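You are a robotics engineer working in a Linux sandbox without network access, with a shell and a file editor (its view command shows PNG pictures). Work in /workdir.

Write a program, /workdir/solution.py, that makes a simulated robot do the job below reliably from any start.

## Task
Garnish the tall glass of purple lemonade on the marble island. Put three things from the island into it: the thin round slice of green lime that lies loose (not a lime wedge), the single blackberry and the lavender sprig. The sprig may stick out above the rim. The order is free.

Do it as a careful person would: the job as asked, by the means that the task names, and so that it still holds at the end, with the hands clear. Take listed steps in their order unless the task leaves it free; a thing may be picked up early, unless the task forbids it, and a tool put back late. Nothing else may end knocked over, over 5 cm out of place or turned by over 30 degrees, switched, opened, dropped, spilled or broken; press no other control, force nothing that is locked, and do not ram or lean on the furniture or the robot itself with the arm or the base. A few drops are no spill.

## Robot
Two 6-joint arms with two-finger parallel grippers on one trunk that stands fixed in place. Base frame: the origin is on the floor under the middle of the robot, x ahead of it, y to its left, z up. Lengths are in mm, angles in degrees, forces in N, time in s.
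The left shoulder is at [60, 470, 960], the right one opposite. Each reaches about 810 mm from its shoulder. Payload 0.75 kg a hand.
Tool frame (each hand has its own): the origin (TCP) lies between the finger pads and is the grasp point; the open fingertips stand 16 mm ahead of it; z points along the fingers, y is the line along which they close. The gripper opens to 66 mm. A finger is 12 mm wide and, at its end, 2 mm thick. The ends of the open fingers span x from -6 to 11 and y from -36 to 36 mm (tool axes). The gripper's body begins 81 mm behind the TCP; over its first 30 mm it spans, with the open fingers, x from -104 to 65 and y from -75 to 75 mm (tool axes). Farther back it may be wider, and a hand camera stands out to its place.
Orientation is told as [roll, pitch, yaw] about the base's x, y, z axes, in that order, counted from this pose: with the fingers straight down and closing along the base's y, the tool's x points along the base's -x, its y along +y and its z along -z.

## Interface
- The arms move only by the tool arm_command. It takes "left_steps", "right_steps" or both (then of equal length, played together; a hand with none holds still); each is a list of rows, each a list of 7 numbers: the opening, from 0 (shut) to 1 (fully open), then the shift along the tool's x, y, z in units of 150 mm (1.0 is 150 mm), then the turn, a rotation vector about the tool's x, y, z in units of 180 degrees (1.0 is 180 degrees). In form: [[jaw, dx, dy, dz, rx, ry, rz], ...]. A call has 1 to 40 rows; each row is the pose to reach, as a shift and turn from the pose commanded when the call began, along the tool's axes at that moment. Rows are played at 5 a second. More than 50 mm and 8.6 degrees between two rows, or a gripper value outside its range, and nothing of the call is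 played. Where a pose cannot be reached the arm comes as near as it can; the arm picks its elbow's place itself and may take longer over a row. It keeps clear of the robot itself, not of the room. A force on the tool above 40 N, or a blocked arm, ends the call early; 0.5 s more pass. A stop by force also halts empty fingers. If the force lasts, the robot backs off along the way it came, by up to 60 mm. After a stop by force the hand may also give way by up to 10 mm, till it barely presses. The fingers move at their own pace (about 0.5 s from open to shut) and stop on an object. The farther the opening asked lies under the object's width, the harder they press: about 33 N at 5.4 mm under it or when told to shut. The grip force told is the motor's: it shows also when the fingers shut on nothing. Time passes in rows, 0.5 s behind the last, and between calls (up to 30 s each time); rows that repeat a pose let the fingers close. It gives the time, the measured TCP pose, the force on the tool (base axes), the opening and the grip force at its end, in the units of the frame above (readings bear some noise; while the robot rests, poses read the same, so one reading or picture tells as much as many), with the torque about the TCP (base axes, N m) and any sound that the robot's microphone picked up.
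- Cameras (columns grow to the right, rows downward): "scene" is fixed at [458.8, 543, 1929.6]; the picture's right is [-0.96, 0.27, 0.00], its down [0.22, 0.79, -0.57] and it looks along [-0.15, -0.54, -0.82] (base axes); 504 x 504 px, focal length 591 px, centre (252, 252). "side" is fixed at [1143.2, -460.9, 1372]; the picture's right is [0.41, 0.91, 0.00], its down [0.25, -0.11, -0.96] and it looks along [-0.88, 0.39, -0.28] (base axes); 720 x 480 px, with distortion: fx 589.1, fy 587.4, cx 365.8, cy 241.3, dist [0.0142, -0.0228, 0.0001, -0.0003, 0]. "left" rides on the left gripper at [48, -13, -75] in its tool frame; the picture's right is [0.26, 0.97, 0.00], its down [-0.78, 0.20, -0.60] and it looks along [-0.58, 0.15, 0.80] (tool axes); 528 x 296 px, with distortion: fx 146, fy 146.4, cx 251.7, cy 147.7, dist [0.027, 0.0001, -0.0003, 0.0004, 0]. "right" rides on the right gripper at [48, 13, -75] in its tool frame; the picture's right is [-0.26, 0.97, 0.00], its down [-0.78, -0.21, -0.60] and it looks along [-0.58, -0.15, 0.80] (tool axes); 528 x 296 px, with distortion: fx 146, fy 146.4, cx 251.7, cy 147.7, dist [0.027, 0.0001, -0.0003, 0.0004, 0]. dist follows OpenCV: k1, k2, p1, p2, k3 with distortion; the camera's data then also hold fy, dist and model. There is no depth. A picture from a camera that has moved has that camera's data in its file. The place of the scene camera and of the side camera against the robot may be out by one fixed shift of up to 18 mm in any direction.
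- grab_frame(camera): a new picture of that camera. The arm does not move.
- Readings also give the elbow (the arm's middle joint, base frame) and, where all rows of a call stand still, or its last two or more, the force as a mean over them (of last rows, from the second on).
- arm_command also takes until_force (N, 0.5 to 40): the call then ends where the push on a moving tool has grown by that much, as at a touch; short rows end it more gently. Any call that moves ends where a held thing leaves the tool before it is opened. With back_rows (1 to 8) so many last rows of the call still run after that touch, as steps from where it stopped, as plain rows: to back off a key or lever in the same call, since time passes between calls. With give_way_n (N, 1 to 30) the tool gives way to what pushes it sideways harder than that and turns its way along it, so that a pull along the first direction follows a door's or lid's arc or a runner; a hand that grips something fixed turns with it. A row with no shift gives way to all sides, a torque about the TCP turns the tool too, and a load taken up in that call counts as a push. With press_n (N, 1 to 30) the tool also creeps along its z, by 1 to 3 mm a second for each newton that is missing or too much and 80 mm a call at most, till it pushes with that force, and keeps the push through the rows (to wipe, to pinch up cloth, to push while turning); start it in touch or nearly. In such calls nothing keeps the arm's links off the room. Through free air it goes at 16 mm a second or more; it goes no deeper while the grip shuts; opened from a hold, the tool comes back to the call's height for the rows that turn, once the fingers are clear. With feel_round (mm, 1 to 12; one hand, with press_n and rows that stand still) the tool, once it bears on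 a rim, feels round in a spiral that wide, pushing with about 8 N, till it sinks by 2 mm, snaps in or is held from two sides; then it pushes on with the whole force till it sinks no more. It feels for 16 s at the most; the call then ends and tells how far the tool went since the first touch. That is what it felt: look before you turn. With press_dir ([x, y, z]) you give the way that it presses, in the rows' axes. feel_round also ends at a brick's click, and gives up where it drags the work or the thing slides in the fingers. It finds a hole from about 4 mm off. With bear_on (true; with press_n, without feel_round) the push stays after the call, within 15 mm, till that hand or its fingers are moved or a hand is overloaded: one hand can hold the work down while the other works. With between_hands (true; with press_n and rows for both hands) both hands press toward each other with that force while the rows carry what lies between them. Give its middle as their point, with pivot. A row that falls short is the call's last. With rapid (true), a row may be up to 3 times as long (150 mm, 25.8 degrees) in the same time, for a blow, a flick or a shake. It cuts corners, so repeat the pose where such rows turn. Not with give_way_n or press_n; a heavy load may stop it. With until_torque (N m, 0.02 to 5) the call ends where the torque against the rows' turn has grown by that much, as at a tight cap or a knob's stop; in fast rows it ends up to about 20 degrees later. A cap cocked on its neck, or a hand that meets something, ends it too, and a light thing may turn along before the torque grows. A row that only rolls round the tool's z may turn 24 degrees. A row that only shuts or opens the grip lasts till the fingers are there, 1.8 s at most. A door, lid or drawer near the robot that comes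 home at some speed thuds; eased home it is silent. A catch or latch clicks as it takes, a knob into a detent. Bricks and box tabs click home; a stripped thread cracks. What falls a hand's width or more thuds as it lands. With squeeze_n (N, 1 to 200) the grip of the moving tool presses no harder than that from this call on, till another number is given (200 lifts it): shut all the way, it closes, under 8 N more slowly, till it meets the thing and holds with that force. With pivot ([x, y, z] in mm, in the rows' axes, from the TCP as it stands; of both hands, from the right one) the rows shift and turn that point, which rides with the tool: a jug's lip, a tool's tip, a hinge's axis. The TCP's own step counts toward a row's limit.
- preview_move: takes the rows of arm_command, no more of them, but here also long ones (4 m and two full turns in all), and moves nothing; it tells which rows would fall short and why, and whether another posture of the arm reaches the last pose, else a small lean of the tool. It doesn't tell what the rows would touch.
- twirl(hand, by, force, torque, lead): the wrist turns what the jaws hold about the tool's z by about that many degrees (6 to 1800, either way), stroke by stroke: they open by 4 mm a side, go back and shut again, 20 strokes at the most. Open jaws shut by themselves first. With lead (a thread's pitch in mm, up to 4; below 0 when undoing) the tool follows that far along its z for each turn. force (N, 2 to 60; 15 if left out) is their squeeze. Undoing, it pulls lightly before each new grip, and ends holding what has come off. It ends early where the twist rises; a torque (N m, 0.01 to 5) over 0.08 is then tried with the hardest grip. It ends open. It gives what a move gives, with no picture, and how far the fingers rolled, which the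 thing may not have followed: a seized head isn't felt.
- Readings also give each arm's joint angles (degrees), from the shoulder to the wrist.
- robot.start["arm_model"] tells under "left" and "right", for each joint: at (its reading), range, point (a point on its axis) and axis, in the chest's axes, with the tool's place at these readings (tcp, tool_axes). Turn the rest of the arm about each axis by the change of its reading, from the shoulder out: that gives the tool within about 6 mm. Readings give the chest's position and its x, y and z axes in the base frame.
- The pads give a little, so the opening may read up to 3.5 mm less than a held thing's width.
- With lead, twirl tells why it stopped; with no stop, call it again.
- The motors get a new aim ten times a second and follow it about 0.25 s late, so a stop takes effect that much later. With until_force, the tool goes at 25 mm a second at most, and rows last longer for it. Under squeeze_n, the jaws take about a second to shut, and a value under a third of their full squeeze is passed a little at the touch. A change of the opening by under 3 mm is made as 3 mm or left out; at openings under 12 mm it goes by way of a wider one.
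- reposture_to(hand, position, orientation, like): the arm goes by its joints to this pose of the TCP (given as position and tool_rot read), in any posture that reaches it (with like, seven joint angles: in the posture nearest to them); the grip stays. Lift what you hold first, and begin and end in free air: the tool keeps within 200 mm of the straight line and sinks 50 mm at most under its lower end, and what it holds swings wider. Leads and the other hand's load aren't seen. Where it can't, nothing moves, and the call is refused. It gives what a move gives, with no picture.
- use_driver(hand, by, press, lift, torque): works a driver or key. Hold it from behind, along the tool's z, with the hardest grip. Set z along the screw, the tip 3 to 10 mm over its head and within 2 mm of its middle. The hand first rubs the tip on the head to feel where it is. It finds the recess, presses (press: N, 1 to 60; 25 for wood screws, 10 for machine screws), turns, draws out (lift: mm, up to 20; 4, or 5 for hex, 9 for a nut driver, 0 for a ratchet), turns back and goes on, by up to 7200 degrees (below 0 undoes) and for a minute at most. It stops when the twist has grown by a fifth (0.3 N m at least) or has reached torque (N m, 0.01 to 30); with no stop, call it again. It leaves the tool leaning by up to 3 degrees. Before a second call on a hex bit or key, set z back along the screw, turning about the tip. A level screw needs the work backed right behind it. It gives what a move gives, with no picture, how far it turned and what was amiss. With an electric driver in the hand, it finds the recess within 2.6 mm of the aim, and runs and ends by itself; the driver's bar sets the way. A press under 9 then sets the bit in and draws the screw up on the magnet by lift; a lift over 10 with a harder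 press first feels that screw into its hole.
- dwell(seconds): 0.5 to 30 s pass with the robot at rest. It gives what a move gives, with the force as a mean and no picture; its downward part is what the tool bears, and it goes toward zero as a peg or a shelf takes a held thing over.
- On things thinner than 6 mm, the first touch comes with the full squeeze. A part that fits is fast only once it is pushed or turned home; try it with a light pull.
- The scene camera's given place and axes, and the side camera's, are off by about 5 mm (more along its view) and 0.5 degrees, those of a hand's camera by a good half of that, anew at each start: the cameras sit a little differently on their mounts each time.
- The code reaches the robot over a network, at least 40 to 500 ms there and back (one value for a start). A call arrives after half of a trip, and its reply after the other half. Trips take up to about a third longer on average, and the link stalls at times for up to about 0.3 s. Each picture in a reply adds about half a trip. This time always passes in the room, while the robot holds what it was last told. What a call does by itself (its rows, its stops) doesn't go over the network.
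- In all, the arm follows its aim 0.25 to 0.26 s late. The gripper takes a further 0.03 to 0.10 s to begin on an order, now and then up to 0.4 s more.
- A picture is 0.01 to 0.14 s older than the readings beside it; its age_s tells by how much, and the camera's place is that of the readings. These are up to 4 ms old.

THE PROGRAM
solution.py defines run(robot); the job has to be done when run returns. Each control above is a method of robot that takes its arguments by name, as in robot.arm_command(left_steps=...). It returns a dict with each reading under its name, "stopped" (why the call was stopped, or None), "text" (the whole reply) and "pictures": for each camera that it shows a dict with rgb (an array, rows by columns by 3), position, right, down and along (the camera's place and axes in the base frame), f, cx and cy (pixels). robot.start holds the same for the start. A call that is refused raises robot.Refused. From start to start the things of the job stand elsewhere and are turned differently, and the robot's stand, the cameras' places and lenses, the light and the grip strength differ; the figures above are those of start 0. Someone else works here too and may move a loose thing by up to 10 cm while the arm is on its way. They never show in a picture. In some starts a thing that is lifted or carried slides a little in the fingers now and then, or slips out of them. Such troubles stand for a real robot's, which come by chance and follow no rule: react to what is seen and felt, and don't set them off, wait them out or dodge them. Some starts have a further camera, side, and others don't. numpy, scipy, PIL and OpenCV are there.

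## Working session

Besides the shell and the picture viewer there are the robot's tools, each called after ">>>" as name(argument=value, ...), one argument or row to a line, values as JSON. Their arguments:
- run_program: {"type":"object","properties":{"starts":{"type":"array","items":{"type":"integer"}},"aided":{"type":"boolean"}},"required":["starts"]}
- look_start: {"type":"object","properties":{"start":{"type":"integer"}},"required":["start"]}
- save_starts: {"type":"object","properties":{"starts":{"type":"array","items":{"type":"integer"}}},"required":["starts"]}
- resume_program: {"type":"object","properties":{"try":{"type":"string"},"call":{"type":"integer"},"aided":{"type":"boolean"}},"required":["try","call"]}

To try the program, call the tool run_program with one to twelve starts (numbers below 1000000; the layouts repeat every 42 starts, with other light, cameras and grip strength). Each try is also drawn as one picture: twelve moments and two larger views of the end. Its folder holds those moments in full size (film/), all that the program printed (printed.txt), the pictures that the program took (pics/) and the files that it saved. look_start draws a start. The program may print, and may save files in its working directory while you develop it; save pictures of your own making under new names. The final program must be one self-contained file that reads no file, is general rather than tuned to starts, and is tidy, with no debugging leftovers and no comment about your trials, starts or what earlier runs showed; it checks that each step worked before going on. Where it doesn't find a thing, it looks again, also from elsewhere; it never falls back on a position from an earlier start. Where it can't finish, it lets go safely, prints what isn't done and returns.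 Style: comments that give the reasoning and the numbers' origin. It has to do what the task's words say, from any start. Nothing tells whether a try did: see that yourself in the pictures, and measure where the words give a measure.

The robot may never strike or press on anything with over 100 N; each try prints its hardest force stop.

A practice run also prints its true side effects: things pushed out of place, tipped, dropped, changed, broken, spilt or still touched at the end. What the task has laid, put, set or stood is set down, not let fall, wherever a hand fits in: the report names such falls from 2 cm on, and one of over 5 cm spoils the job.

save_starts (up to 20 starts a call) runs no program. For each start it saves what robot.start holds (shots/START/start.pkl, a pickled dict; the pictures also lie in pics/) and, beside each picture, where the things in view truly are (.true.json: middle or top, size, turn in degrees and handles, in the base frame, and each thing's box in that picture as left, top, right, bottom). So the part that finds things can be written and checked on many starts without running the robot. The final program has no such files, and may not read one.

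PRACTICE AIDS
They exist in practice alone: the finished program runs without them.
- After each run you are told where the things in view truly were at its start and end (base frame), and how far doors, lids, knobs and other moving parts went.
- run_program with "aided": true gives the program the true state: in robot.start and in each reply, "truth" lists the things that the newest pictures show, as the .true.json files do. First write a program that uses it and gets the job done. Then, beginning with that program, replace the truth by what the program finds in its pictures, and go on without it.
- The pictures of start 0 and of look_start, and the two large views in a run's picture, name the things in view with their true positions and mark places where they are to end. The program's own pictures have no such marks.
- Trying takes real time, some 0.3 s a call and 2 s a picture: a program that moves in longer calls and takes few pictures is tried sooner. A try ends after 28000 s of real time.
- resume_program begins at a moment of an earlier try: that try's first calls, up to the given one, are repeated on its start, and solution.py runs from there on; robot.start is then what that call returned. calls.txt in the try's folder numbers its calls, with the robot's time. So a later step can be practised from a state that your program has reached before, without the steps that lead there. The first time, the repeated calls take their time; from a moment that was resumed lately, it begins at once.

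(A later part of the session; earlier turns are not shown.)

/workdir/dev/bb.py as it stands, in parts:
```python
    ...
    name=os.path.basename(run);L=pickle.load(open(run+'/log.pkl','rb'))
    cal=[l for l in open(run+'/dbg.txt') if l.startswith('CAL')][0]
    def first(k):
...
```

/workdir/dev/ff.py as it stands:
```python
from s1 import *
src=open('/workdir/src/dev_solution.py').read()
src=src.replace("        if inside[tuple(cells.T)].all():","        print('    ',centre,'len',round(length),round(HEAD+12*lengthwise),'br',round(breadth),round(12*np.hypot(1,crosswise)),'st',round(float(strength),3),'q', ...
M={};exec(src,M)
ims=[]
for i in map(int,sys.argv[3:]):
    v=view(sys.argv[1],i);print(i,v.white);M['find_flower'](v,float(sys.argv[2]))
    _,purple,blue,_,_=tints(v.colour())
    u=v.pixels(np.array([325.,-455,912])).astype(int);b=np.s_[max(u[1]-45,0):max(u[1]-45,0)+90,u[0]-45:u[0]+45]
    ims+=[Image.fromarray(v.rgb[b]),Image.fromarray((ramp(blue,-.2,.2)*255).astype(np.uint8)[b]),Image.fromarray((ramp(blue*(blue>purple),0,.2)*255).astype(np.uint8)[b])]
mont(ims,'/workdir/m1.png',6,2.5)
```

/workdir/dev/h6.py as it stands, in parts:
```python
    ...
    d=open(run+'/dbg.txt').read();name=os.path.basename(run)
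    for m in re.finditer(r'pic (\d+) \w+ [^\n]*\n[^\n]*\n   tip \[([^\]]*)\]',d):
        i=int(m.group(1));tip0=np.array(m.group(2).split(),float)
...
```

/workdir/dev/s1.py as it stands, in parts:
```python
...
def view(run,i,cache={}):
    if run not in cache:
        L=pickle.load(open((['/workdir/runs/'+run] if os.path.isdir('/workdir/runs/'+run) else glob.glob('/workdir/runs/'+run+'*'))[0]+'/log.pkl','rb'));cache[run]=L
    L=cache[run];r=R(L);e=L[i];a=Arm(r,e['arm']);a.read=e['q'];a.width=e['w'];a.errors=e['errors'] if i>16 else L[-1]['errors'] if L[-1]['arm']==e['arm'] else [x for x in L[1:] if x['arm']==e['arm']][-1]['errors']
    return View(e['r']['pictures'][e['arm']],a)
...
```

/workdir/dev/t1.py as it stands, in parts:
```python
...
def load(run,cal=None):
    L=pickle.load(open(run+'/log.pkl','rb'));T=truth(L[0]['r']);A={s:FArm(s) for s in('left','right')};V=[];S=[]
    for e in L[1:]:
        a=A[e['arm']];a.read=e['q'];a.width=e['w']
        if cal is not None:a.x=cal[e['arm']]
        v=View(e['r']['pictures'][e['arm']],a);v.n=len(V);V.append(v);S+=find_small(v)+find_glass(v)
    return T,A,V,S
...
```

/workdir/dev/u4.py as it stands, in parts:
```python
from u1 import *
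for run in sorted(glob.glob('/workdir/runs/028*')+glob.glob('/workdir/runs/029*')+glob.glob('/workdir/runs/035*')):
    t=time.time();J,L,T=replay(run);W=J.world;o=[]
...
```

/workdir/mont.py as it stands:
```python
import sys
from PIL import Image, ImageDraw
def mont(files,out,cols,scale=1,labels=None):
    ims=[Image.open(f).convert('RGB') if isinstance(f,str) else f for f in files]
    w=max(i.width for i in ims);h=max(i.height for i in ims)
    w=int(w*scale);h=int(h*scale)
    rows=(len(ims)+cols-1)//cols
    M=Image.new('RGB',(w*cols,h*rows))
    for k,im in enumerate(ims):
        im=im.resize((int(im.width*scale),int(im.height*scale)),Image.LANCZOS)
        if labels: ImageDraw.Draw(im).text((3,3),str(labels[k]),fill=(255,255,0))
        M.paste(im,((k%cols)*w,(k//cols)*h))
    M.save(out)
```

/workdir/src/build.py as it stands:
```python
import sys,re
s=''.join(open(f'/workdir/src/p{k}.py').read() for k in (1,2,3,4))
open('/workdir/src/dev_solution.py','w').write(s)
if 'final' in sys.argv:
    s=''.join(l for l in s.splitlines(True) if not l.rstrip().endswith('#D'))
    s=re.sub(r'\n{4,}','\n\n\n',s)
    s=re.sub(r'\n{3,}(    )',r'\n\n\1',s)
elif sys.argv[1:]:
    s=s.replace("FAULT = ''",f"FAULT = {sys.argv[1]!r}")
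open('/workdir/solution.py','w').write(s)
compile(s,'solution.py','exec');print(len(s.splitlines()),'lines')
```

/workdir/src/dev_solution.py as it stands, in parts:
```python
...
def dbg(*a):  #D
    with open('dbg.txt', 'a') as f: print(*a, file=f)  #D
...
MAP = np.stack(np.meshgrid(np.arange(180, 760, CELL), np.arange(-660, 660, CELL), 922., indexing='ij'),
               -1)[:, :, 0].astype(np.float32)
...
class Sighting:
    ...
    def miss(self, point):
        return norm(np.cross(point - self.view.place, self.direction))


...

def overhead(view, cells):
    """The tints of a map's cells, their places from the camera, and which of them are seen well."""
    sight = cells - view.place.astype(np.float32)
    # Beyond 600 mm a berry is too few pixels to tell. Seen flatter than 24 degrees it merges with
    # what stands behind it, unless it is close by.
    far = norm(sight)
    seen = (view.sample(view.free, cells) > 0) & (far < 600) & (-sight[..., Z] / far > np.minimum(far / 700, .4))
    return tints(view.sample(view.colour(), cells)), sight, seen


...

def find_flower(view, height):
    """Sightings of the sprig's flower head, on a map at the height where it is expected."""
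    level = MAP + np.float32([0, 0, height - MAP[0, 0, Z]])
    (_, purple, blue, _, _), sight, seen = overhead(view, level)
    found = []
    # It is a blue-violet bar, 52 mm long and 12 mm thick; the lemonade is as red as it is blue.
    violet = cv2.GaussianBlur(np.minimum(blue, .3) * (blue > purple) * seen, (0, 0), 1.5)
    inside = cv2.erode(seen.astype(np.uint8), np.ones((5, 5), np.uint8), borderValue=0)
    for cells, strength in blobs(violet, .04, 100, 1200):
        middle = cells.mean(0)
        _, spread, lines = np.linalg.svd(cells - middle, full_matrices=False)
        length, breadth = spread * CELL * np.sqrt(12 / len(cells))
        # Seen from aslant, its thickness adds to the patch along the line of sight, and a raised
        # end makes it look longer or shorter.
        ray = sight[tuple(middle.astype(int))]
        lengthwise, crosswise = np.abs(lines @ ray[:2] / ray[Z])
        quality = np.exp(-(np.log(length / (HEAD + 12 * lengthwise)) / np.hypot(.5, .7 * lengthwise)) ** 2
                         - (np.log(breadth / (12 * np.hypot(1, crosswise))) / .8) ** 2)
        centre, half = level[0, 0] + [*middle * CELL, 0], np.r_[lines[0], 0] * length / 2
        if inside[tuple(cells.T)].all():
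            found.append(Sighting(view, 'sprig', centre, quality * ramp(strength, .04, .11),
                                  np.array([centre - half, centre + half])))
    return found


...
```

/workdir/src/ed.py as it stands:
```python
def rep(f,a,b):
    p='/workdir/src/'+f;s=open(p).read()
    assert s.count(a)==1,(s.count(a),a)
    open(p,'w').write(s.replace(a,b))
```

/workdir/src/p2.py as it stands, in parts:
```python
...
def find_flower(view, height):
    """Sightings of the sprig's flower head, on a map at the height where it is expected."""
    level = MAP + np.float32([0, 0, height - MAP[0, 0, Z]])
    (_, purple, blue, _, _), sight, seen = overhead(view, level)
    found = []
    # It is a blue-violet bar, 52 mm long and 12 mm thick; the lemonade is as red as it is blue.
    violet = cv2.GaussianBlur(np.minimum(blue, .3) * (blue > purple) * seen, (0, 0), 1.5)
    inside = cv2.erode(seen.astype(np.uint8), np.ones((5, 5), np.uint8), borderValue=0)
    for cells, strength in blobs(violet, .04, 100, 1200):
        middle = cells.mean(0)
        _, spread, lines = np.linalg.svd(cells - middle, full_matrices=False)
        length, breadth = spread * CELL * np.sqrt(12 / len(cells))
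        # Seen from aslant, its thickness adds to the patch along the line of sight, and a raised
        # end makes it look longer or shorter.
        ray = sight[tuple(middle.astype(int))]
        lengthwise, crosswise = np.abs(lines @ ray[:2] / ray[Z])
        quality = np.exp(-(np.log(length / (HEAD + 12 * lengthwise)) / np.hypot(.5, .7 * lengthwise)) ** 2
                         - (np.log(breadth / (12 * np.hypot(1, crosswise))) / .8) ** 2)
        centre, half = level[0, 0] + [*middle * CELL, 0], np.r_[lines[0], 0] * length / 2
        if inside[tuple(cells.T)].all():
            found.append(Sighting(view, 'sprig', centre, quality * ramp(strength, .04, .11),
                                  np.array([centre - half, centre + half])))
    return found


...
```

View /workdir/m1.png

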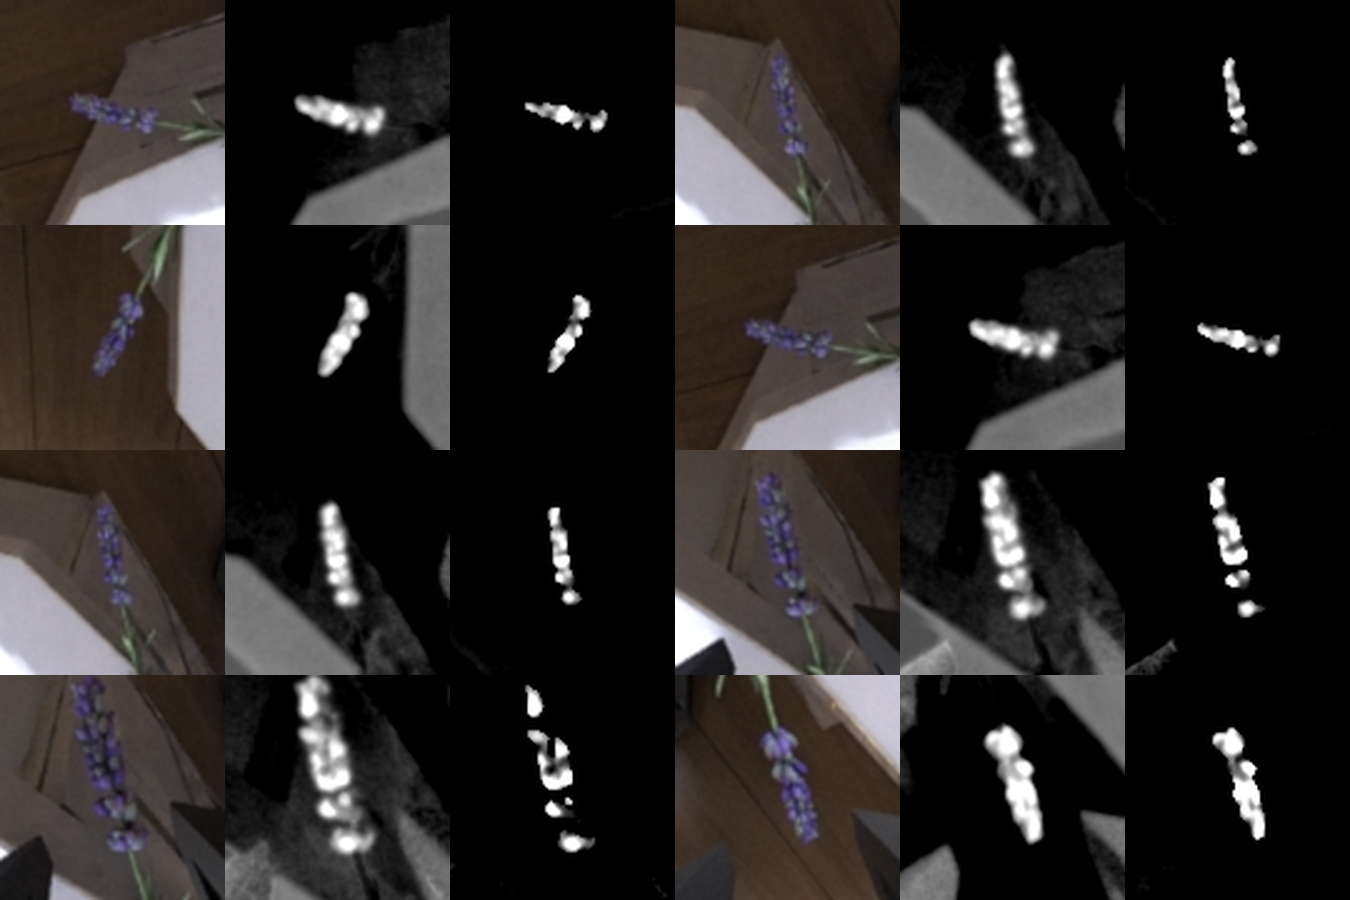

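```bash
cd /workdir; cat > dev/fv.py <<'E'
from s1 import *
import re
src=open('/workdir/src/dev_solution.py').read()
old="violet = cv2.GaussianBlur(np.minimum(blue, .3) * (blue > purple) * seen, (0, 0), 1.5)"
assert old in src
V={'base':old,
 'close':"violet = cv2.morphologyEx(cv2.GaussianBlur(np.minimum(blue, .3) * (blue > purple) * seen, (0, 0), 1.5),cv2.MORPH_CLOSE,np.ones((7,7),np.uint8))",
 'half':"violet = cv2.GaussianBlur(np.clip(blue,0,.3) * (blue > .6*purple) * seen, (0, 0), 1.5)",
 'halfclose':"violet = cv2.morphologyEx(cv2.GaussianBlur(np.clip(blue,0,.3) * (blue > .6*purple) * seen, (0, 0), 1.5),cv2.MORPH_CLOSE,np.ones((7,7),np.uint8))",
 'clip':"violet = cv2.morphologyEx(cv2.GaussianBlur(np.clip(blue,0,.2) * (blue > .8*purple) * seen, (0, 0), 1.5),cv2.MORPH_CLOSE,np.ones((7,7),np.uint8))"}
Ms={}
for k,v in V.items():
    Ms[k]={};exec(src.replace(old,v),Ms[k])
runs=sorted(glob.glob('/workdir/runs/035*')+glob.glob('/workdir/runs/029*'))[int(sys.argv[1])::2]
for run in runs:
    name=os.path.basename(run);L=pickle.load(open(run+'/log.pkl','rb'))
    D=open(run+'/dbg.txt').read()
    m=re.findall(r"lie \[([^\]]*)\]",D)[-1];F=np.array([float(a) for a in m.split()])
    last=int(re.findall(r"pic (\d+)",D[:D.index('grip 20 ->')] if 'grip 20 ->' in D else D)[-1])
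    res={k:([],[]) for k in V}
    for i in list(range(1,17))+list(range(max(last-9,17),last+1)):
        v=view(name,i,cache={name:L});o=overhead(v,MAP+np.float32([0,0,F[2]-922]))
        for k in V:
            Ms[k]['overhead']=lambda a,b:o
            for s in Ms[k]['find_flower'](v,F[2]):
                if s.quality>.25: res[k][int(s.miss(F)>20)].append((s.quality,s.miss(F)))
    print(name,end=' ')
    for k in V:
        t,f=(np.reshape(a,(-1,2)) for a in res[k])
        print(f"| {k} {len(t)} w{(t[:,0]**2).sum():.1f} m{np.sqrt((t[:,1]**2).mean()):.1f} F{(f[:,0]**2).sum():.1f}",end=' ')
    print(flush=True)
E
cd dev; (python3 fv.py 0 > /tmp/a0 & python3 fv.py 1 > /tmp/a1; wait); cat /tmp/a0 /tmp/a1 | sort
```

```text
029_start14 | base 9 w7.7 m1.5 F0.2 | close 9 w7.7 m1.6 F0.3 | half 9 w7.8 m1.5 F0.5 | halfclose 9 w7.8 m1.6 F0.6 | clip 9 w7.9 m1.6 F0.3 
029_start15 | base 9 w7.7 m1.2 F0.0 | close 9 w7.7 m1.1 F0.0 | half 9 w7.8 m1.2 F0.3 | halfclose 9 w7.8 m1.1 F0.3 | clip 9 w7.9 m1.0 F0.0 
029_start16 | base 13 w11.1 m2.1 F0.3 | close 13 w11.1 m2.1 F0.1 | half 13 w11.1 m2.1 F0.7 | halfclose 13 w11.1 m2.1 F0.0 | clip 13 w11.1 m2.0 F0.1 
029_start17 | base 14 w12.6 m2.6 F0.3 | close 14 w12.6 m2.6 F0.3 | half 14 w12.6 m2.6 F0.7 | halfclose 14 w12.6 m2.6 F0.8 | clip 14 w12.7 m2.6 F0.3 
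029_start18 | base 18 w15.1 m5.1 F0.1 | close 18 w15.1 m5.1 F0.1 | half 18 w15.1 m5.1 F0.6 | halfclose 18 w15.1 m5.1 F0.5 | clip 18 w15.2 m5.1 F0.2 
029_start19 | base 12 w11.5 m2.7 F0.9 | close 12 w11.5 m2.7 F0.9 | half 12 w11.6 m2.6 F0.3 | halfclose 12 w11.6 m2.6 F0.1 | clip 12 w11.6 m2.6 F0.1 
029_start44 | base 15 w14.0 m1.9 F0.0 | close 15 w14.0 m1.9 F0.0 | half 14 w13.5 m1.8 F0.4 | halfclose 14 w13.5 m1.8 F0.4 | clip 15 w13.7 m2.2 F0.2 
029_start51 | base 11 w9.4 m1.1 F0.0 | close 11 w9.4 m1.2 F0.1 | half 11 w9.4 m1.2 F0.2 | halfclose 11 w9.4 m1.2 F0.3 | clip 11 w9.4 m1.2 F0.2 
035_start42 | base 8 w2.8 m2.5 F0.5 | close 9 w3.3 m3.3 F0.5 | half 8 w3.0 m2.6 F0.5 | halfclose 9 w3.6 m3.1 F0.5 | clip 9 w3.7 m3.1 F0.5 
035_start45 | base 9 w7.9 m2.0 F0.0 | close 9 w7.9 m2.0 F0.0 | half 9 w8.0 m1.9 F0.2 | halfclose 9 w8.0 m1.9 F0.2 | clip 9 w8.1 m1.5 F0.0 
035_start47 | base 7 w5.9 m0.9 F0.0 | close 7 w5.9 m0.9 F0.0 | half 7 w6.0 m1.0 F0.1 | halfclose 7 w6.1 m1.0 F0.1 | clip 7 w6.1 m0.8 F0.0 
035_start49 | base 11 w9.9 m1.3 F0.3 | close 11 w9.8 m1.3 F0.0 | half 11 w9.9 m1.3 F0.4 | halfclose 11 w9.9 m1.3 F0.1 | clip 11 w10.0 m1.3 F0.0 
035_start52 | base 9 w7.7 m1.6 F0.0 | close 9 w7.8 m1.7 F0.0 | half 9 w7.8 m1.6 F0.0 | halfclose 9 w7.8 m1.6 F0.0 | clip 9 w7.9 m1.6 F0.0 
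035_start64 | base 11 w9.9 m1.8 F0.1 | close 11 w9.9 m1.8 F0.2 | half 11 w9.9 m1.8 F0.6 | halfclose 11 w9.9 m1.8 F0.7 | clip 11 w10.0 m1.7 F0.3 
035_start67 | base 9 w8.3 m3.7 F0.1 | close 9 w8.2 m3.7 F0.1 | half 9 w8.3 m3.7 F0.1 | halfclose 9 w8.3 m3.7 F0.1 | clip 8 w7.3 m3.9 F0.5 
035_start73 | base 22 w15.2 m1.8 F0.0 | close 22 w15.2 m1.8 F0.0 | half 22 w15.2 m1.8 F0.0 | halfclose 22 w15.2 m1.8 F0.0 | clip 22 w15.4 m1.8 F0.1 
```

```bash
cd /workdir/src; python3 - <<'E'
from ed import rep
rep('p2.py','''    violet = cv2.GaussianBlur(np.minimum(blue, .3) * (blue > purple) * seen, (0, 0), 1.5)
''','''    # The gaps between its whorls, up to 10 mm, are closed.
    violet = cv2.GaussianBlur(np.clip(blue, 0, .2) * (blue > .8 * purple) * seen, (0, 0), 1.5)
    violet = cv2.morphologyEx(violet, cv2.MORPH_CLOSE, np.ones((7, 7), np.uint8))
''')
rep('p2.py',"np.hypot(.5, .7 * lengthwise)","np.hypot(.6, .7 * lengthwise)")
E
python3 build.py; cd ../dev; python3 ff.py 035_start42 912 39 40 41 61 62 63 64 75 76
```

```text
1420 lines
39 [195. 193. 209.]
     [ 326.4 -453.1  912. ] len 42 53 br 8 12 st 0.122 q 0.69 True
40 [198. 196. 211.]
     [ 325.8 -457.1  912. ] len 48 55 br 9 12 st 0.117 q 0.8 True
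41 [191.5 190.5 207.5]
     [ 327.1 -453.   912. ] len 37 54 br 9 12 st 0.141 q 0.56 True
61 [190. 188. 204.]
     [ 324.8 -456.3  912. ] len 43 52 br 8 12 st 0.133 q 0.7 True
62 [195. 193. 207.]
     [ 325.5 -457.8  912. ] len 47 55 br 8 12 st 0.139 q 0.77 True
63 [195. 194. 211.]
     [ 324.6 -459.6  912. ] len 48 57 br 8 12 st 0.122 q 0.75 True
64 [203. 201. 219.]
     [ 325.9 -457.6  912. ] len 49 58 br 9 12 st 0.093 q 0.84 True
75 [207. 205. 220.]
     [ 327.6 -455.   912. ] len 41 53 br 9 12 st 0.155 q 0.75 True
76 [176. 175. 187.]
     [ 328.5 -453.4  912. ] len 37 54 br 9 12 st 0.155 q 0.62 True
```

>>> run_program(
  starts=[115,84,66,68,69,70,71,72,74,75],
  aided=false,
)

```text
start 115: the program ran to its end; ended at 486 s after 249 calls; force stops 0; side effects: none; picture: runs/036_start115/film.png
truly, at the start (base frame, mm): lime slice middle [452.0, 270.0, 919.0], turned -124.0 degrees; tall cocktail glass middle [446.0, 78.0, 994.0], turned 90.0 degrees; blackberry middle [477.0, 381.0, 927.0], turned 147.0 degrees; lavender sprig middle [445.0, -20.0, 927.0], turned 145.0 degrees; large shaker tin middle [365.0, 538.0, 1003.0], turned 90.0 degrees; small glass jug middle [438.0, 654.0, 948.0], turned 90.0 degrees; copper teapot handle middle [643.0, -398.0, 1091.0], turned to -0.0 degrees (shut -124.0, open 124.0); small glass lid middle [643.0, -398.0, 1046.0], turned 90.0 degrees; small shaker tin middle [596.0, 613.0, 977.0], turned 90.0 degrees; sugar syrup cup middle [641.0, 456.0, 965.0], turned 90.0 degrees; ribbed glass teapot middle [633.0, -382.0, 975.0], turned 123.0 degrees; ice cube middle [427.0, 88.0, 1041.0], turned -120.0 degrees; ice cube middle [458.0, 83.0, 1038.0], turned 27.0 degrees; black napkin middle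 [578.0, 726.0, 917.0], its own corners [[671.0, 660.0, 916.0], [672.0, 666.0, 917.0], [664.0, 664.0, 918.0], [664.0, 666.0, 919.0]], 26% lying open
truly, at the end (base frame, mm): lime slice middle [437.0, 71.0, 1039.0], turned -153.0 degrees; tall cocktail glass middle [446.0, 78.0, 994.0], turned 90.0 degrees; blackberry middle [453.0, 61.0, 938.0], turned -58.0 degrees; lavender sprig middle [457.0, 55.0, 1032.0], turned -131.0 degrees; large shaker tin middle [365.0, 538.0, 1003.0], turned 90.0 degrees; small glass jug middle [438.0, 654.0, 948.0], turned 90.0 degrees; copper teapot handle middle [643.0, -398.0, 1091.0], turned to -0.0 degrees (shut -124.0, open 124.0); small glass lid middle [643.0, -398.0, 1046.0], turned 90.0 degrees; small shaker tin middle [596.0, 613.0, 977.0], turned 90.0 degrees; sugar syrup cup middle [641.0, 456.0, 965.0], turned 90.0 degrees; ice cube middle [428.0, 89.0, 1045.0], turned -121.0 degrees; ribbed glass teapot middle [633.0, -382.0, 975.0], turned 123.0 degrees
truly, parts that move: copper teapot handle turns from -124 (shut) to 124 (open) degrees: -0 at the start, -0 to -0 on the way, -0 at the end; island linen drawer slides from 0 (shut) to 400 (open) mm: 0 at the start, 0 to 0 on the way, 0 at the end
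Trying again: the lime slice does not show between the fingers.
Trying again: the hand has no room beside the glass.
Trying again: the hand has no room beside the glass.
Trying again: the hand has no room beside the glass.
All three things are in the glass.

start 84: the program ran to its end; ended at 394 s after 191 calls; force stops 0; side effects: none; picture: runs/036_start84/film.png
truly, at the start (base frame, mm): lime slice middle [439.0, 64.0, 919.0], turned 21.0 degrees; tall cocktail glass middle [446.0, -22.0, 994.0], turned 90.0 degrees; blackberry middle [472.0, 249.0, 927.0], turned -45.0 degrees; lavender sprig middle [354.0, -389.0, 898.0], turned -113.0 degrees; large shaker tin middle [365.0, 438.0, 1003.0], turned 90.0 degrees; small glass jug middle [438.0, 554.0, 948.0], turned 90.0 degrees; small shaker tin middle [596.0, 513.0, 977.0], turned 90.0 degrees; copper teapot handle middle [643.0, -498.0, 1091.0], turned to -0.0 degrees (shut -124.0, open 124.0); small glass lid middle [643.0, -498.0, 1046.0], turned 90.0 degrees; ribbed glass teapot middle [633.0, -482.0, 975.0], turned 123.0 degrees; black napkin middle [578.0, 626.0, 917.0], its own corners [[671.0, 560.0, 916.0], [672.0, 566.0, 917.0], [664.0, 564.0, 918.0], [664.0, 566.0, 919.0]], 26% lying open; sugar syrup cup middle [641.0, 356.0, 965.0], turned 90.0 degrees; wide glass lid middle [609.0, 616.0, 935.0], turned 90.0 degrees; long bar spoon middle [607.0, 673.0, 921.0], turned -175.0 degrees; vodka bottle middle [480.0, 843.0, 1067.0], turned 82.0 degrees; round glass teapot middle [682.0, -345.0, 961.0], turned 118.0 degrees
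truly, at the end (base frame, mm): lime slice middle [448.0, -36.0, 1045.0], turned -123.0 degrees; tall cocktail glass middle [446.0, -22.0, 994.0], turned 90.0 degrees; blackberry middle [459.0, -12.0, 939.0], turned -163.0 degrees; lavender sprig middle [466.0, -6.0, 1031.0], turned 132.0 degrees; large shaker tin middle [365.0, 438.0, 1003.0], turned 90.0 degrees; small glass jug middle [438.0, 554.0, 948.0], turned 90.0 degrees; small shaker tin middle [596.0, 513.0, 977.0], turned 90.0 degrees; copper teapot handle middle [643.0, -498.0, 1091.0], turned to -0.0 degrees (shut -124.0, open 124.0); small glass lid middle [643.0, -498.0, 1046.0], turned 90.0 degrees; ribbed glass teapot middle [633.0, -482.0, 975.0], turned 123.0 degrees; black napkin middle [578.0, 626.0, 917.0], its own corners [[671.0, 560.0, 916.0], [672.0, 566.0, 917.0], [664.0, 564.0, 918.0], [664.0, 566.0, 919.0]], 26% lying open
truly, parts that move: copper teapot handle turns from -124 (shut) to 124 (open) degrees: -0 at the start, -0 to -0 on the way, -0 at the end; island linen drawer slides from 0 (shut) to 400 (open) mm: 0 at the start, 0 to 0 on the way, 0 at the end
Trying again: the blackberry has slipped out.
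All three things are in the glass.

start 66: the program ran to its end; ended at 317 s after 181 calls; force stops 0; side effects: none; picture: runs/036_start66/film.png
truly, at the start (base frame, mm): lime slice middle [398.0, 347.0, 919.0], turned 173.0 degrees; tall cocktail glass middle [396.0, 78.0, 994.0], turned 90.0 degrees; blackberry middle [344.0, 339.0, 927.0], turned -104.0 degrees; lavender sprig middle [419.0, -183.0, 927.0], turned 124.0 degrees; large shaker tin middle [315.0, 538.0, 1003.0], turned 90.0 degrees; small glass jug middle [388.0, 654.0, 948.0], turned 90.0 degrees; copper teapot handle middle [593.0, -398.0, 1091.0], turned to -0.0 degrees (shut -124.0, open 124.0); small glass lid middle [593.0, -398.0, 1046.0], turned 90.0 degrees; small shaker tin middle [546.0, 613.0, 977.0], turned 90.0 degrees; sugar syrup cup middle [591.0, 456.0, 965.0], turned 90.0 degrees; ribbed glass teapot middle [583.0, -382.0, 975.0], turned 123.0 degrees; ice cube middle [408.0, 84.0, 1038.0], turned 27.0 degrees; black napkin middle [528.0, 726.0, 917.0], its own corners [[621.0, 660.0, 916.0], [622.0, 666.0, 917.0], [614.0, 664.0, 918.0], [614.0, 666.0, 919.0]], 26% lying open; amber glass middle [678.0, 384.0, 965.0], turned 90.0 degrees; ice cube middle [401.0, 58.0, 1039.0], turned 6.0 degrees; bamboo chopping board middle [637.0, 313.0, 926.0], turned 96.0 degrees
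truly, at the end (base frame, mm): lime slice middle [388.0, 92.0, 1043.0], turned -146.0 degrees; tall cocktail glass middle [396.0, 78.0, 994.0], turned 90.0 degrees; blackberry middle [401.0, 93.0, 938.0], turned -172.0 degrees; lavender sprig middle [419.0, 95.0, 1025.0], turned 107.0 degrees; large shaker tin middle [315.0, 538.0, 1003.0], turned 90.0 degrees; small glass jug middle [388.0, 654.0, 948.0], turned 90.0 degrees; copper teapot handle middle [593.0, -398.0, 1091.0], turned to -0.0 degrees (shut -124.0, open 124.0); small glass lid middle [593.0, -398.0, 1046.0], turned 90.0 degrees; sugar syrup cup middle [591.0, 456.0, 965.0], turned 90.0 degrees; ribbed glass teapot middle [583.0, -382.0, 975.0], turned 123.0 degrees; ice cube middle [417.0, 77.0, 1045.0], turned 88.0 degrees; black napkin middle [528.0, 726.0, 917.0], its own corners [[621.0, 660.0, 916.0], [622.0, 666.0, 917.0], [614.0, 664.0, 918.0], [614.0, 666.0, 919.0]], 26% lying open
truly, parts that move: copper teapot handle turns from -124 (shut) to 124 (open) degrees: -0 at the start, -0 to -0 on the way, -0 at the end; island linen drawer slides from 0 (shut) to 400 (open) mm: 0 at the start, 0 to 0 on the way, 0 at the end
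All three things are in the glass.

start 68: the program ran to its end; ended at 426 s after 199 calls; force stops 0; side effects: none; picture: runs/036_start68/film.png
truly, at the start (base frame, mm): lime slice middle [459.0, 110.0, 919.0], turned -105.0 degrees; tall cocktail glass middle [446.0, 28.0, 994.0], turned 90.0 degrees; blackberry middle [447.0, 321.0, 927.0], turned 130.0 degrees; lavender sprig middle [381.0, -233.0, 927.0], turned -115.0 degrees; large shaker tin middle [365.0, 488.0, 1003.0], turned 90.0 degrees; small glass jug middle [438.0, 604.0, 948.0], turned 90.0 degrees; copper teapot handle middle [643.0, -448.0, 1091.0], turned to -0.0 degrees (shut -124.0, open 124.0); small shaker tin middle [596.0, 563.0, 977.0], turned 90.0 degrees; small glass lid middle [643.0, -448.0, 1046.0], turned 90.0 degrees; ribbed glass teapot middle [633.0, -432.0, 975.0], turned 123.0 degrees; sugar syrup cup middle [641.0, 406.0, 965.0], turned 90.0 degrees; black napkin middle [578.0, 676.0, 917.0], its own corners [[671.0, 610.0, 916.0], [672.0, 616.0, 917.0], [664.0, 614.0, 918.0], [664.0, 616.0, 919.0]], 26% lying open; wide glass lid middle [609.0, 666.0, 935.0], turned 90.0 degrees; long bar spoon middle [607.0, 723.0, 921.0], turned -175.0 degrees
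truly, at the end (base frame, mm): lime slice middle [435.0, 34.0, 1041.0], turned -107.0 degrees; tall cocktail glass middle [446.0, 28.0, 994.0], turned 90.0 degrees; blackberry middle [438.0, 12.0, 938.0], turned 65.0 degrees; lavender sprig middle [425.0, 12.0, 1032.0], turned 153.0 degrees; large shaker tin middle [365.0, 488.0, 1003.0], turned 90.0 degrees; small glass jug middle [438.0, 604.0, 948.0], turned 90.0 degrees; copper teapot handle middle [643.0, -448.0, 1091.0], turned to -0.0 degrees (shut -124.0, open 124.0); small glass lid middle [643.0, -448.0, 1046.0], turned 90.0 degrees; ribbed glass teapot middle [633.0, -432.0, 975.0], turned 123.0 degrees
truly, parts that move: copper teapot handle turns from -124 (shut) to 124 (open) degrees: -0 at the start, -0 to -0 on the way, -0 at the end; island linen drawer slides from 0 (shut) to 400 (open) mm: 0 at the start, 0 to 0 on the way, 0 at the end
All three things are in the glass.

start 69: the program ran to its end; ended at 399 s after 207 calls; force stops 0; side effects: none; picture: runs/036_start69/film.png
truly, at the start (base frame, mm): lime slice middle [381.0, 179.0, 919.0], turned 78.0 degrees; tall cocktail glass middle [396.0, 78.0, 994.0], turned 90.0 degrees; blackberry middle [407.0, 337.0, 927.0], turned 41.0 degrees; lavender sprig middle [461.0, -161.0, 927.0], turned 87.0 degrees; large shaker tin middle [315.0, 538.0, 1003.0], turned 90.0 degrees; small glass jug middle [388.0, 654.0, 948.0], turned 90.0 degrees; copper teapot handle middle [593.0, -398.0, 1091.0], turned to -0.0 degrees (shut -124.0, open 124.0); small glass lid middle [593.0, -398.0, 1046.0], turned 90.0 degrees; small shaker tin middle [546.0, 613.0, 977.0], turned 90.0 degrees; sugar syrup cup middle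 [591.0, 456.0, 965.0], turned 90.0 degrees; ribbed glass teapot middle [583.0, -382.0, 975.0], turned 123.0 degrees; ice cube middle [377.0, 88.0, 1041.0], turned -120.0 degrees; black napkin middle [528.0, 726.0, 917.0], its own corners [[621.0, 660.0, 916.0], [622.0, 666.0, 917.0], [614.0, 664.0, 918.0], [614.0, 666.0, 919.0]], 26% lying open; ice cube middle [408.0, 83.0, 1038.0], turned 27.0 degrees; wide glass lid middle [559.0, 716.0, 935.0], turned 90.0 degrees; amber glass middle [678.0, 384.0, 965.0], turned 90.0 degrees
truly, at the end (base frame, mm): lime slice middle [403.0, 89.0, 1041.0], turned -27.0 degrees; tall cocktail glass middle [396.0, 78.0, 994.0], turned 90.0 degrees; blackberry middle [399.0, 62.0, 938.0], turned 25.0 degrees; lavender sprig middle [403.0, 56.0, 1030.0], turned -135.0 degrees; large shaker tin middle [315.0, 538.0, 1003.0], turned 90.0 degrees; small glass jug middle [388.0, 654.0, 948.0], turned 90.0 degrees; copper teapot handle middle [593.0, -398.0, 1091.0], turned to -0.0 degrees (shut -124.0, open 124.0); small glass lid middle [593.0, -398.0, 1046.0], turned 90.0 degrees; small shaker tin middle [546.0, 613.0, 977.0], turned 90.0 degrees; sugar syrup cup middle [591.0, 456.0, 965.0], turned 90.0 degrees; ribbed glass teapot middle [583.0, -382.0, 975.0], turned 123.0 degrees; ice cube middle [382.0, 92.0, 1045.0], turned -130.0 degrees
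truly, parts that move: copper teapot handle turns from -124 (shut) to 124 (open) degrees: -0 at the start, -0 to -0 on the way, -0 at the end
All three things are in the glass.

start 70: the program ran to its end; ended at 397 s after 189 calls; force stops 0; side effects: none; picture: runs/036_start70/film.png
truly, at the start (base frame, mm): lime slice middle [407.0, 173.0, 919.0], turned 150.0 degrees; tall cocktail glass middle [446.0, 78.0, 994.0], turned 90.0 degrees; blackberry middle [447.0, 352.0, 927.0], turned 141.0 degrees; lavender sprig middle [402.0, -208.0, 927.0], turned -110.0 degrees; large shaker tin middle [365.0, 538.0, 1003.0], turned 90.0 degrees; small glass jug middle [438.0, 654.0, 948.0], turned 90.0 degrees; copper teapot handle middle [643.0, -398.0, 1091.0], turned to -0.0 degrees (shut -124.0, open 124.0); small glass lid middle [643.0, -398.0, 1046.0], turned 90.0 degrees; small shaker tin middle [596.0, 613.0, 977.0], turned 90.0 degrees; sugar syrup cup middle [641.0, 456.0, 965.0], turned 90.0 degrees; ribbed glass teapot middle [633.0, -382.0, 975.0], turned 123.0 degrees; ice cube middle [427.0, 88.0, 1041.0], turned -120.0 degrees; ice cube middle [458.0, 84.0, 1038.0], turned 27.0 degrees; black napkin middle [578.0, 726.0, 917.0], its own corners [[671.0, 660.0, 916.0], [672.0, 666.0, 917.0], [664.0, 664.0, 918.0], [664.0, 666.0, 919.0]], 26% lying open
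truly, at the end (base frame, mm): lime slice middle [440.0, 95.0, 1042.0], turned -165.0 degrees; tall cocktail glass middle [446.0, 78.0, 994.0], turned 90.0 degrees; blackberry middle [447.0, 62.0, 938.0], turned -80.0 degrees; lavender sprig middle [465.0, 70.0, 1025.0], turned 48.0 degrees; large shaker tin middle [365.0, 538.0, 1003.0], turned 90.0 degrees; small glass jug middle [438.0, 654.0, 948.0], turned 90.0 degrees; copper teapot handle middle [643.0, -398.0, 1091.0], turned to -0.0 degrees (shut -124.0, open 124.0); small glass lid middle [643.0, -398.0, 1046.0], turned 90.0 degrees; small shaker tin middle [596.0, 613.0, 977.0], turned 90.0 degrees; ribbed glass teapot middle [633.0, -382.0, 975.0], turned 123.0 degrees; sugar syrup cup middle [641.0, 456.0, 965.0], turned 90.0 degrees
truly, parts that move: copper teapot handle turns from -124 (shut) to 124 (open) degrees: -0 at the start, -0 to -0 on the way, -0 at the end; island linen drawer slides from 0 (shut) to 400 (open) mm: 0 at the start, 0 to 0 on the way, 0 at the end
All three things are in the glass.

start 71: the program ran to its end; ended at 383 s after 191 calls; force stops 0; side effects: none; picture: runs/036_start71/film.png
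truly, at the start (base frame, mm): lime slice middle [412.0, 105.0, 919.0], turned -80.0 degrees; tall cocktail glass middle [496.0, 28.0, 994.0], turned 90.0 degrees; blackberry middle [496.0, 312.0, 927.0], turned 37.0 degrees; lavender sprig middle [406.0, -316.0, 927.0], turned -83.0 degrees; large shaker tin middle [415.0, 488.0, 1003.0], turned 90.0 degrees; small glass jug middle [488.0, 604.0, 948.0], turned 90.0 degrees; copper teapot handle middle [693.0, -448.0, 1091.0], turned to -0.0 degrees (shut -124.0, open 124.0); small shaker tin middle [646.0, 563.0, 977.0], turned 90.0 degrees; small glass lid middle [693.0, -448.0, 1046.0], turned 90.0 degrees; ribbed glass teapot middle [683.0, -432.0, 975.0], turned 123.0 degrees; sugar syrup cup middle [691.0, 406.0, 965.0], turned 90.0 degrees
truly, at the end (base frame, mm): lime slice middle [487.0, 20.0, 1038.0], turned 27.0 degrees; tall cocktail glass middle [496.0, 28.0, 994.0], turned 90.0 degrees; blackberry middle [492.0, 9.0, 941.0], turned -89.0 degrees; lavender sprig middle [484.0, 13.0, 1031.0], turned 173.0 degrees; large shaker tin middle [415.0, 488.0, 1003.0], turned 90.0 degrees; small glass jug middle [488.0, 604.0, 948.0], turned 90.0 degrees; copper teapot handle middle [693.0, -448.0, 1091.0], turned to -0.0 degrees (shut -124.0, open 124.0)
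truly, parts that move: copper teapot handle turns from -124 (shut) to 124 (open) degrees: -0 at the start, -0 to -0 on the way, -0 at the end; island linen drawer slides from 0 (shut) to 400 (open) mm: 0 at the start, 0 to 0 on the way, 0 at the end
All three things are in the glass.

start 72: the program ran to its end; ended at 310 s after 176 calls; force stops 0; side effects: none; picture: runs/036_start72/film.png
truly, at the start (base frame, mm): lime slice middle [422.0, 92.0, 919.0], turned -94.0 degrees; tall cocktail glass middle [446.0, -22.0, 994.0], turned 90.0 degrees; blackberry middle [440.0, 277.0, 927.0], turned -49.0 degrees; lavender sprig middle [417.0, -258.0, 927.0], turned -145.0 degrees; large shaker tin middle [365.0, 438.0, 1003.0], turned 90.0 degrees; small glass jug middle [438.0, 554.0, 948.0], turned 90.0 degrees; copper teapot handle middle [643.0, -498.0, 1091.0], turned to -0.0 degrees (shut -124.0, open 124.0); small shaker tin middle [596.0, 513.0, 977.0], turned 90.0 degrees; small glass lid middle [643.0, -498.0, 1046.0], turned 90.0 degrees; ribbed glass teapot middle [633.0, -482.0, 975.0], turned 123.0 degrees; black napkin middle [578.0, 626.0, 917.0], its own corners [[671.0, 560.0, 916.0], [672.0, 566.0, 917.0], [664.0, 564.0, 918.0], [664.0, 566.0, 919.0]], 26% lying open; sugar syrup cup middle [641.0, 356.0, 965.0], turned 90.0 degrees; wide glass lid middle [609.0, 616.0, 935.0], turned 90.0 degrees; long bar spoon middle [607.0, 673.0, 921.0], turned -175.0 degrees; vodka bottle middle [480.0, 843.0, 1067.0], turned 82.0 degrees; round glass teapot middle [682.0, -345.0, 961.0], turned 118.0 degrees
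truly, at the end (base frame, mm): lime slice middle [430.0, -28.0, 1041.0], turned -110.0 degrees; tall cocktail glass middle [446.0, -22.0, 994.0], turned 90.0 degrees; blackberry middle [445.0, -11.0, 938.0], turned 76.0 degrees; lavender sprig middle [449.0, -20.0, 1031.0], turned 154.0 degrees; large shaker tin middle [365.0, 438.0, 1003.0], turned 90.0 degrees; small glass jug middle [438.0, 554.0, 948.0], turned 90.0 degrees; copper teapot handle middle [643.0, -498.0, 1091.0], turned to -0.0 degrees (shut -124.0, open 124.0); small glass lid middle [643.0, -498.0, 1046.0], turned 90.0 degrees; ribbed glass teapot middle [633.0, -482.0, 975.0], turned 123.0 degrees
truly, parts that move: copper teapot handle turns from -124 (shut) to 124 (open) degrees: -0 at the start, -0 to -0 on the way, -0 at the end; island linen drawer slides from 0 (shut) to 400 (open) mm: 0 at the start, 0 to 0 on the way, 0 at the end
All three things are in the glass.

start 74: the program ran to its end; ended at 361 s after 183 calls; force stops 0; side effects: none; picture: runs/036_start74/film.png
truly, at the start (base frame, mm): lime slice middle [465.0, 282.0, 919.0], turned -22.0 degrees; tall cocktail glass middle [446.0, 28.0, 994.0], turned 90.0 degrees; blackberry middle [363.0, 276.0, 927.0], turned 66.0 degrees; lavender sprig middle [449.0, -263.0, 927.0], turned -88.0 degrees; large shaker tin middle [365.0, 488.0, 1003.0], turned 90.0 degrees; small glass jug middle [438.0, 604.0, 948.0], turned 90.0 degrees; copper teapot handle middle [643.0, -448.0, 1091.0], turned to -0.0 degrees (shut -124.0, open 124.0); small shaker tin middle [596.0, 563.0, 977.0], turned 90.0 degrees; small glass lid middle [643.0, -448.0, 1046.0], turned 90.0 degrees; ribbed glass teapot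 middle [633.0, -432.0, 975.0], turned 123.0 degrees; sugar syrup cup middle [641.0, 406.0, 965.0], turned 90.0 degrees; black napkin middle [578.0, 676.0, 917.0], its own corners [[671.0, 610.0, 916.0], [672.0, 616.0, 917.0], [664.0, 614.0, 918.0], [664.0, 616.0, 919.0]], 26% lying open; wide glass lid middle [609.0, 666.0, 935.0], turned 90.0 degrees; long bar spoon middle [607.0, 723.0, 921.0], turned -175.0 degrees
truly, at the end (base frame, mm): lime slice middle [452.0, 23.0, 1038.0], turned 6.0 degrees; tall cocktail glass middle [446.0, 28.0, 994.0], turned 90.0 degrees; blackberry middle [438.0, 13.0, 938.0], turned -38.0 degrees; lavender sprig middle [444.0, 11.0, 1033.0], turned 76.0 degrees; large shaker tin middle [365.0, 488.0, 1003.0], turned 90.0 degrees; copper teapot handle middle [643.0, -448.0, 1091.0], turned to -0.0 degrees (shut -124.0, open 124.0); small glass lid middle [643.0, -448.0, 1046.0], turned 90.0 degrees; sugar syrup cup middle [641.0, 406.0, 965.0], turned 90.0 degrees; ribbed glass teapot middle [633.0, -432.0, 975.0], turned 123.0 degrees
truly, parts that move: copper teapot handle turns from -124 (shut) to 124 (open) degrees: -0 at the start, -0 to -0 on the way, -0 at the end; island linen drawer slides from 0 (shut) to 400 (open) mm: 0 at the start, 0 to 0 on the way, 0 at the end
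All three things are in the glass.

start 75: the program ran to its end; ended at 356 s after 183 calls; force stops 0; side effects: none; picture: runs/036_start75/film.png
truly, at the start (base frame, mm): lime slice middle [327.0, 176.0, 919.0], turned -90.0 degrees; tall cocktail glass middle [396.0, 28.0, 994.0], turned 90.0 degrees; blackberry middle [413.0, 328.0, 927.0], turned 12.0 degrees; lavender sprig middle [391.0, -247.0, 927.0], turned 95.0 degrees; large shaker tin middle [404.0, 507.0, 955.0], turned 127.0 degrees; small glass jug middle [388.0, 605.0, 948.0], turned 91.0 degrees; copper teapot handle middle [593.0, -448.0, 1091.0], turned to -0.0 degrees (shut -124.0, open 124.0); small glass lid middle [593.0, -448.0, 1046.0], turned 90.0 degrees; small shaker tin middle [546.0, 563.0, 977.0], turned 90.0 degrees; ribbed glass teapot middle [583.0, -432.0, 975.0], turned 123.0 degrees; sugar syrup cup middle [591.0, 406.0, 965.0], turned 90.0 degrees; black napkin middle [528.0, 676.0, 917.0], its own corners [[621.0, 610.0, 916.0], [622.0, 616.0, 917.0], [614.0, 614.0, 918.0], [614.0, 616.0, 919.0]], 26% lying open; wide glass lid middle [559.0, 666.0, 935.0], turned 90.0 degrees; long bar spoon middle [557.0, 723.0, 921.0], turned -175.0 degrees; round glass teapot middle [632.0, -295.0, 961.0], turned 118.0 degrees; amber glass middle [678.0, 334.0, 965.0], turned 90.0 degrees
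truly, at the end (base frame, mm): lime slice middle [389.0, 23.0, 1022.0], turned -122.0 degrees; tall cocktail glass middle [396.0, 28.0, 994.0], turned 90.0 degrees; blackberry middle [394.0, 13.0, 937.0], turned -9.0 degrees; lavender sprig middle [404.0, 9.0, 1032.0], turned -137.0 degrees; large shaker tin middle [404.0, 507.0, 955.0], turned 127.0 degrees; small glass jug middle [388.0, 605.0, 948.0], turned 91.0 degrees; copper teapot handle middle [593.0, -448.0, 1091.0], turned to -0.0 degrees (shut -124.0, open 124.0); small glass lid middle [593.0, -448.0, 1046.0], turned 90.0 degrees; small shaker tin middle [546.0, 563.0, 977.0], turned 90.0 degrees; ribbed glass teapot middle [583.0, -432.0, 975.0], turned 123.0 degrees; sugar syrup cup middle [591.0, 406.0, 965.0], turned 90.0 degrees
truly, parts that move: copper teapot handle turns from -124 (shut) to 124 (open) degrees: -0 at the start, -0 to -0 on the way, -0 at the end; island linen drawer slides from 0 (shut) to 400 (open) mm: 0 at the start, 0 to 0 on the way, 0 at the end
All three things are in the glass.
```

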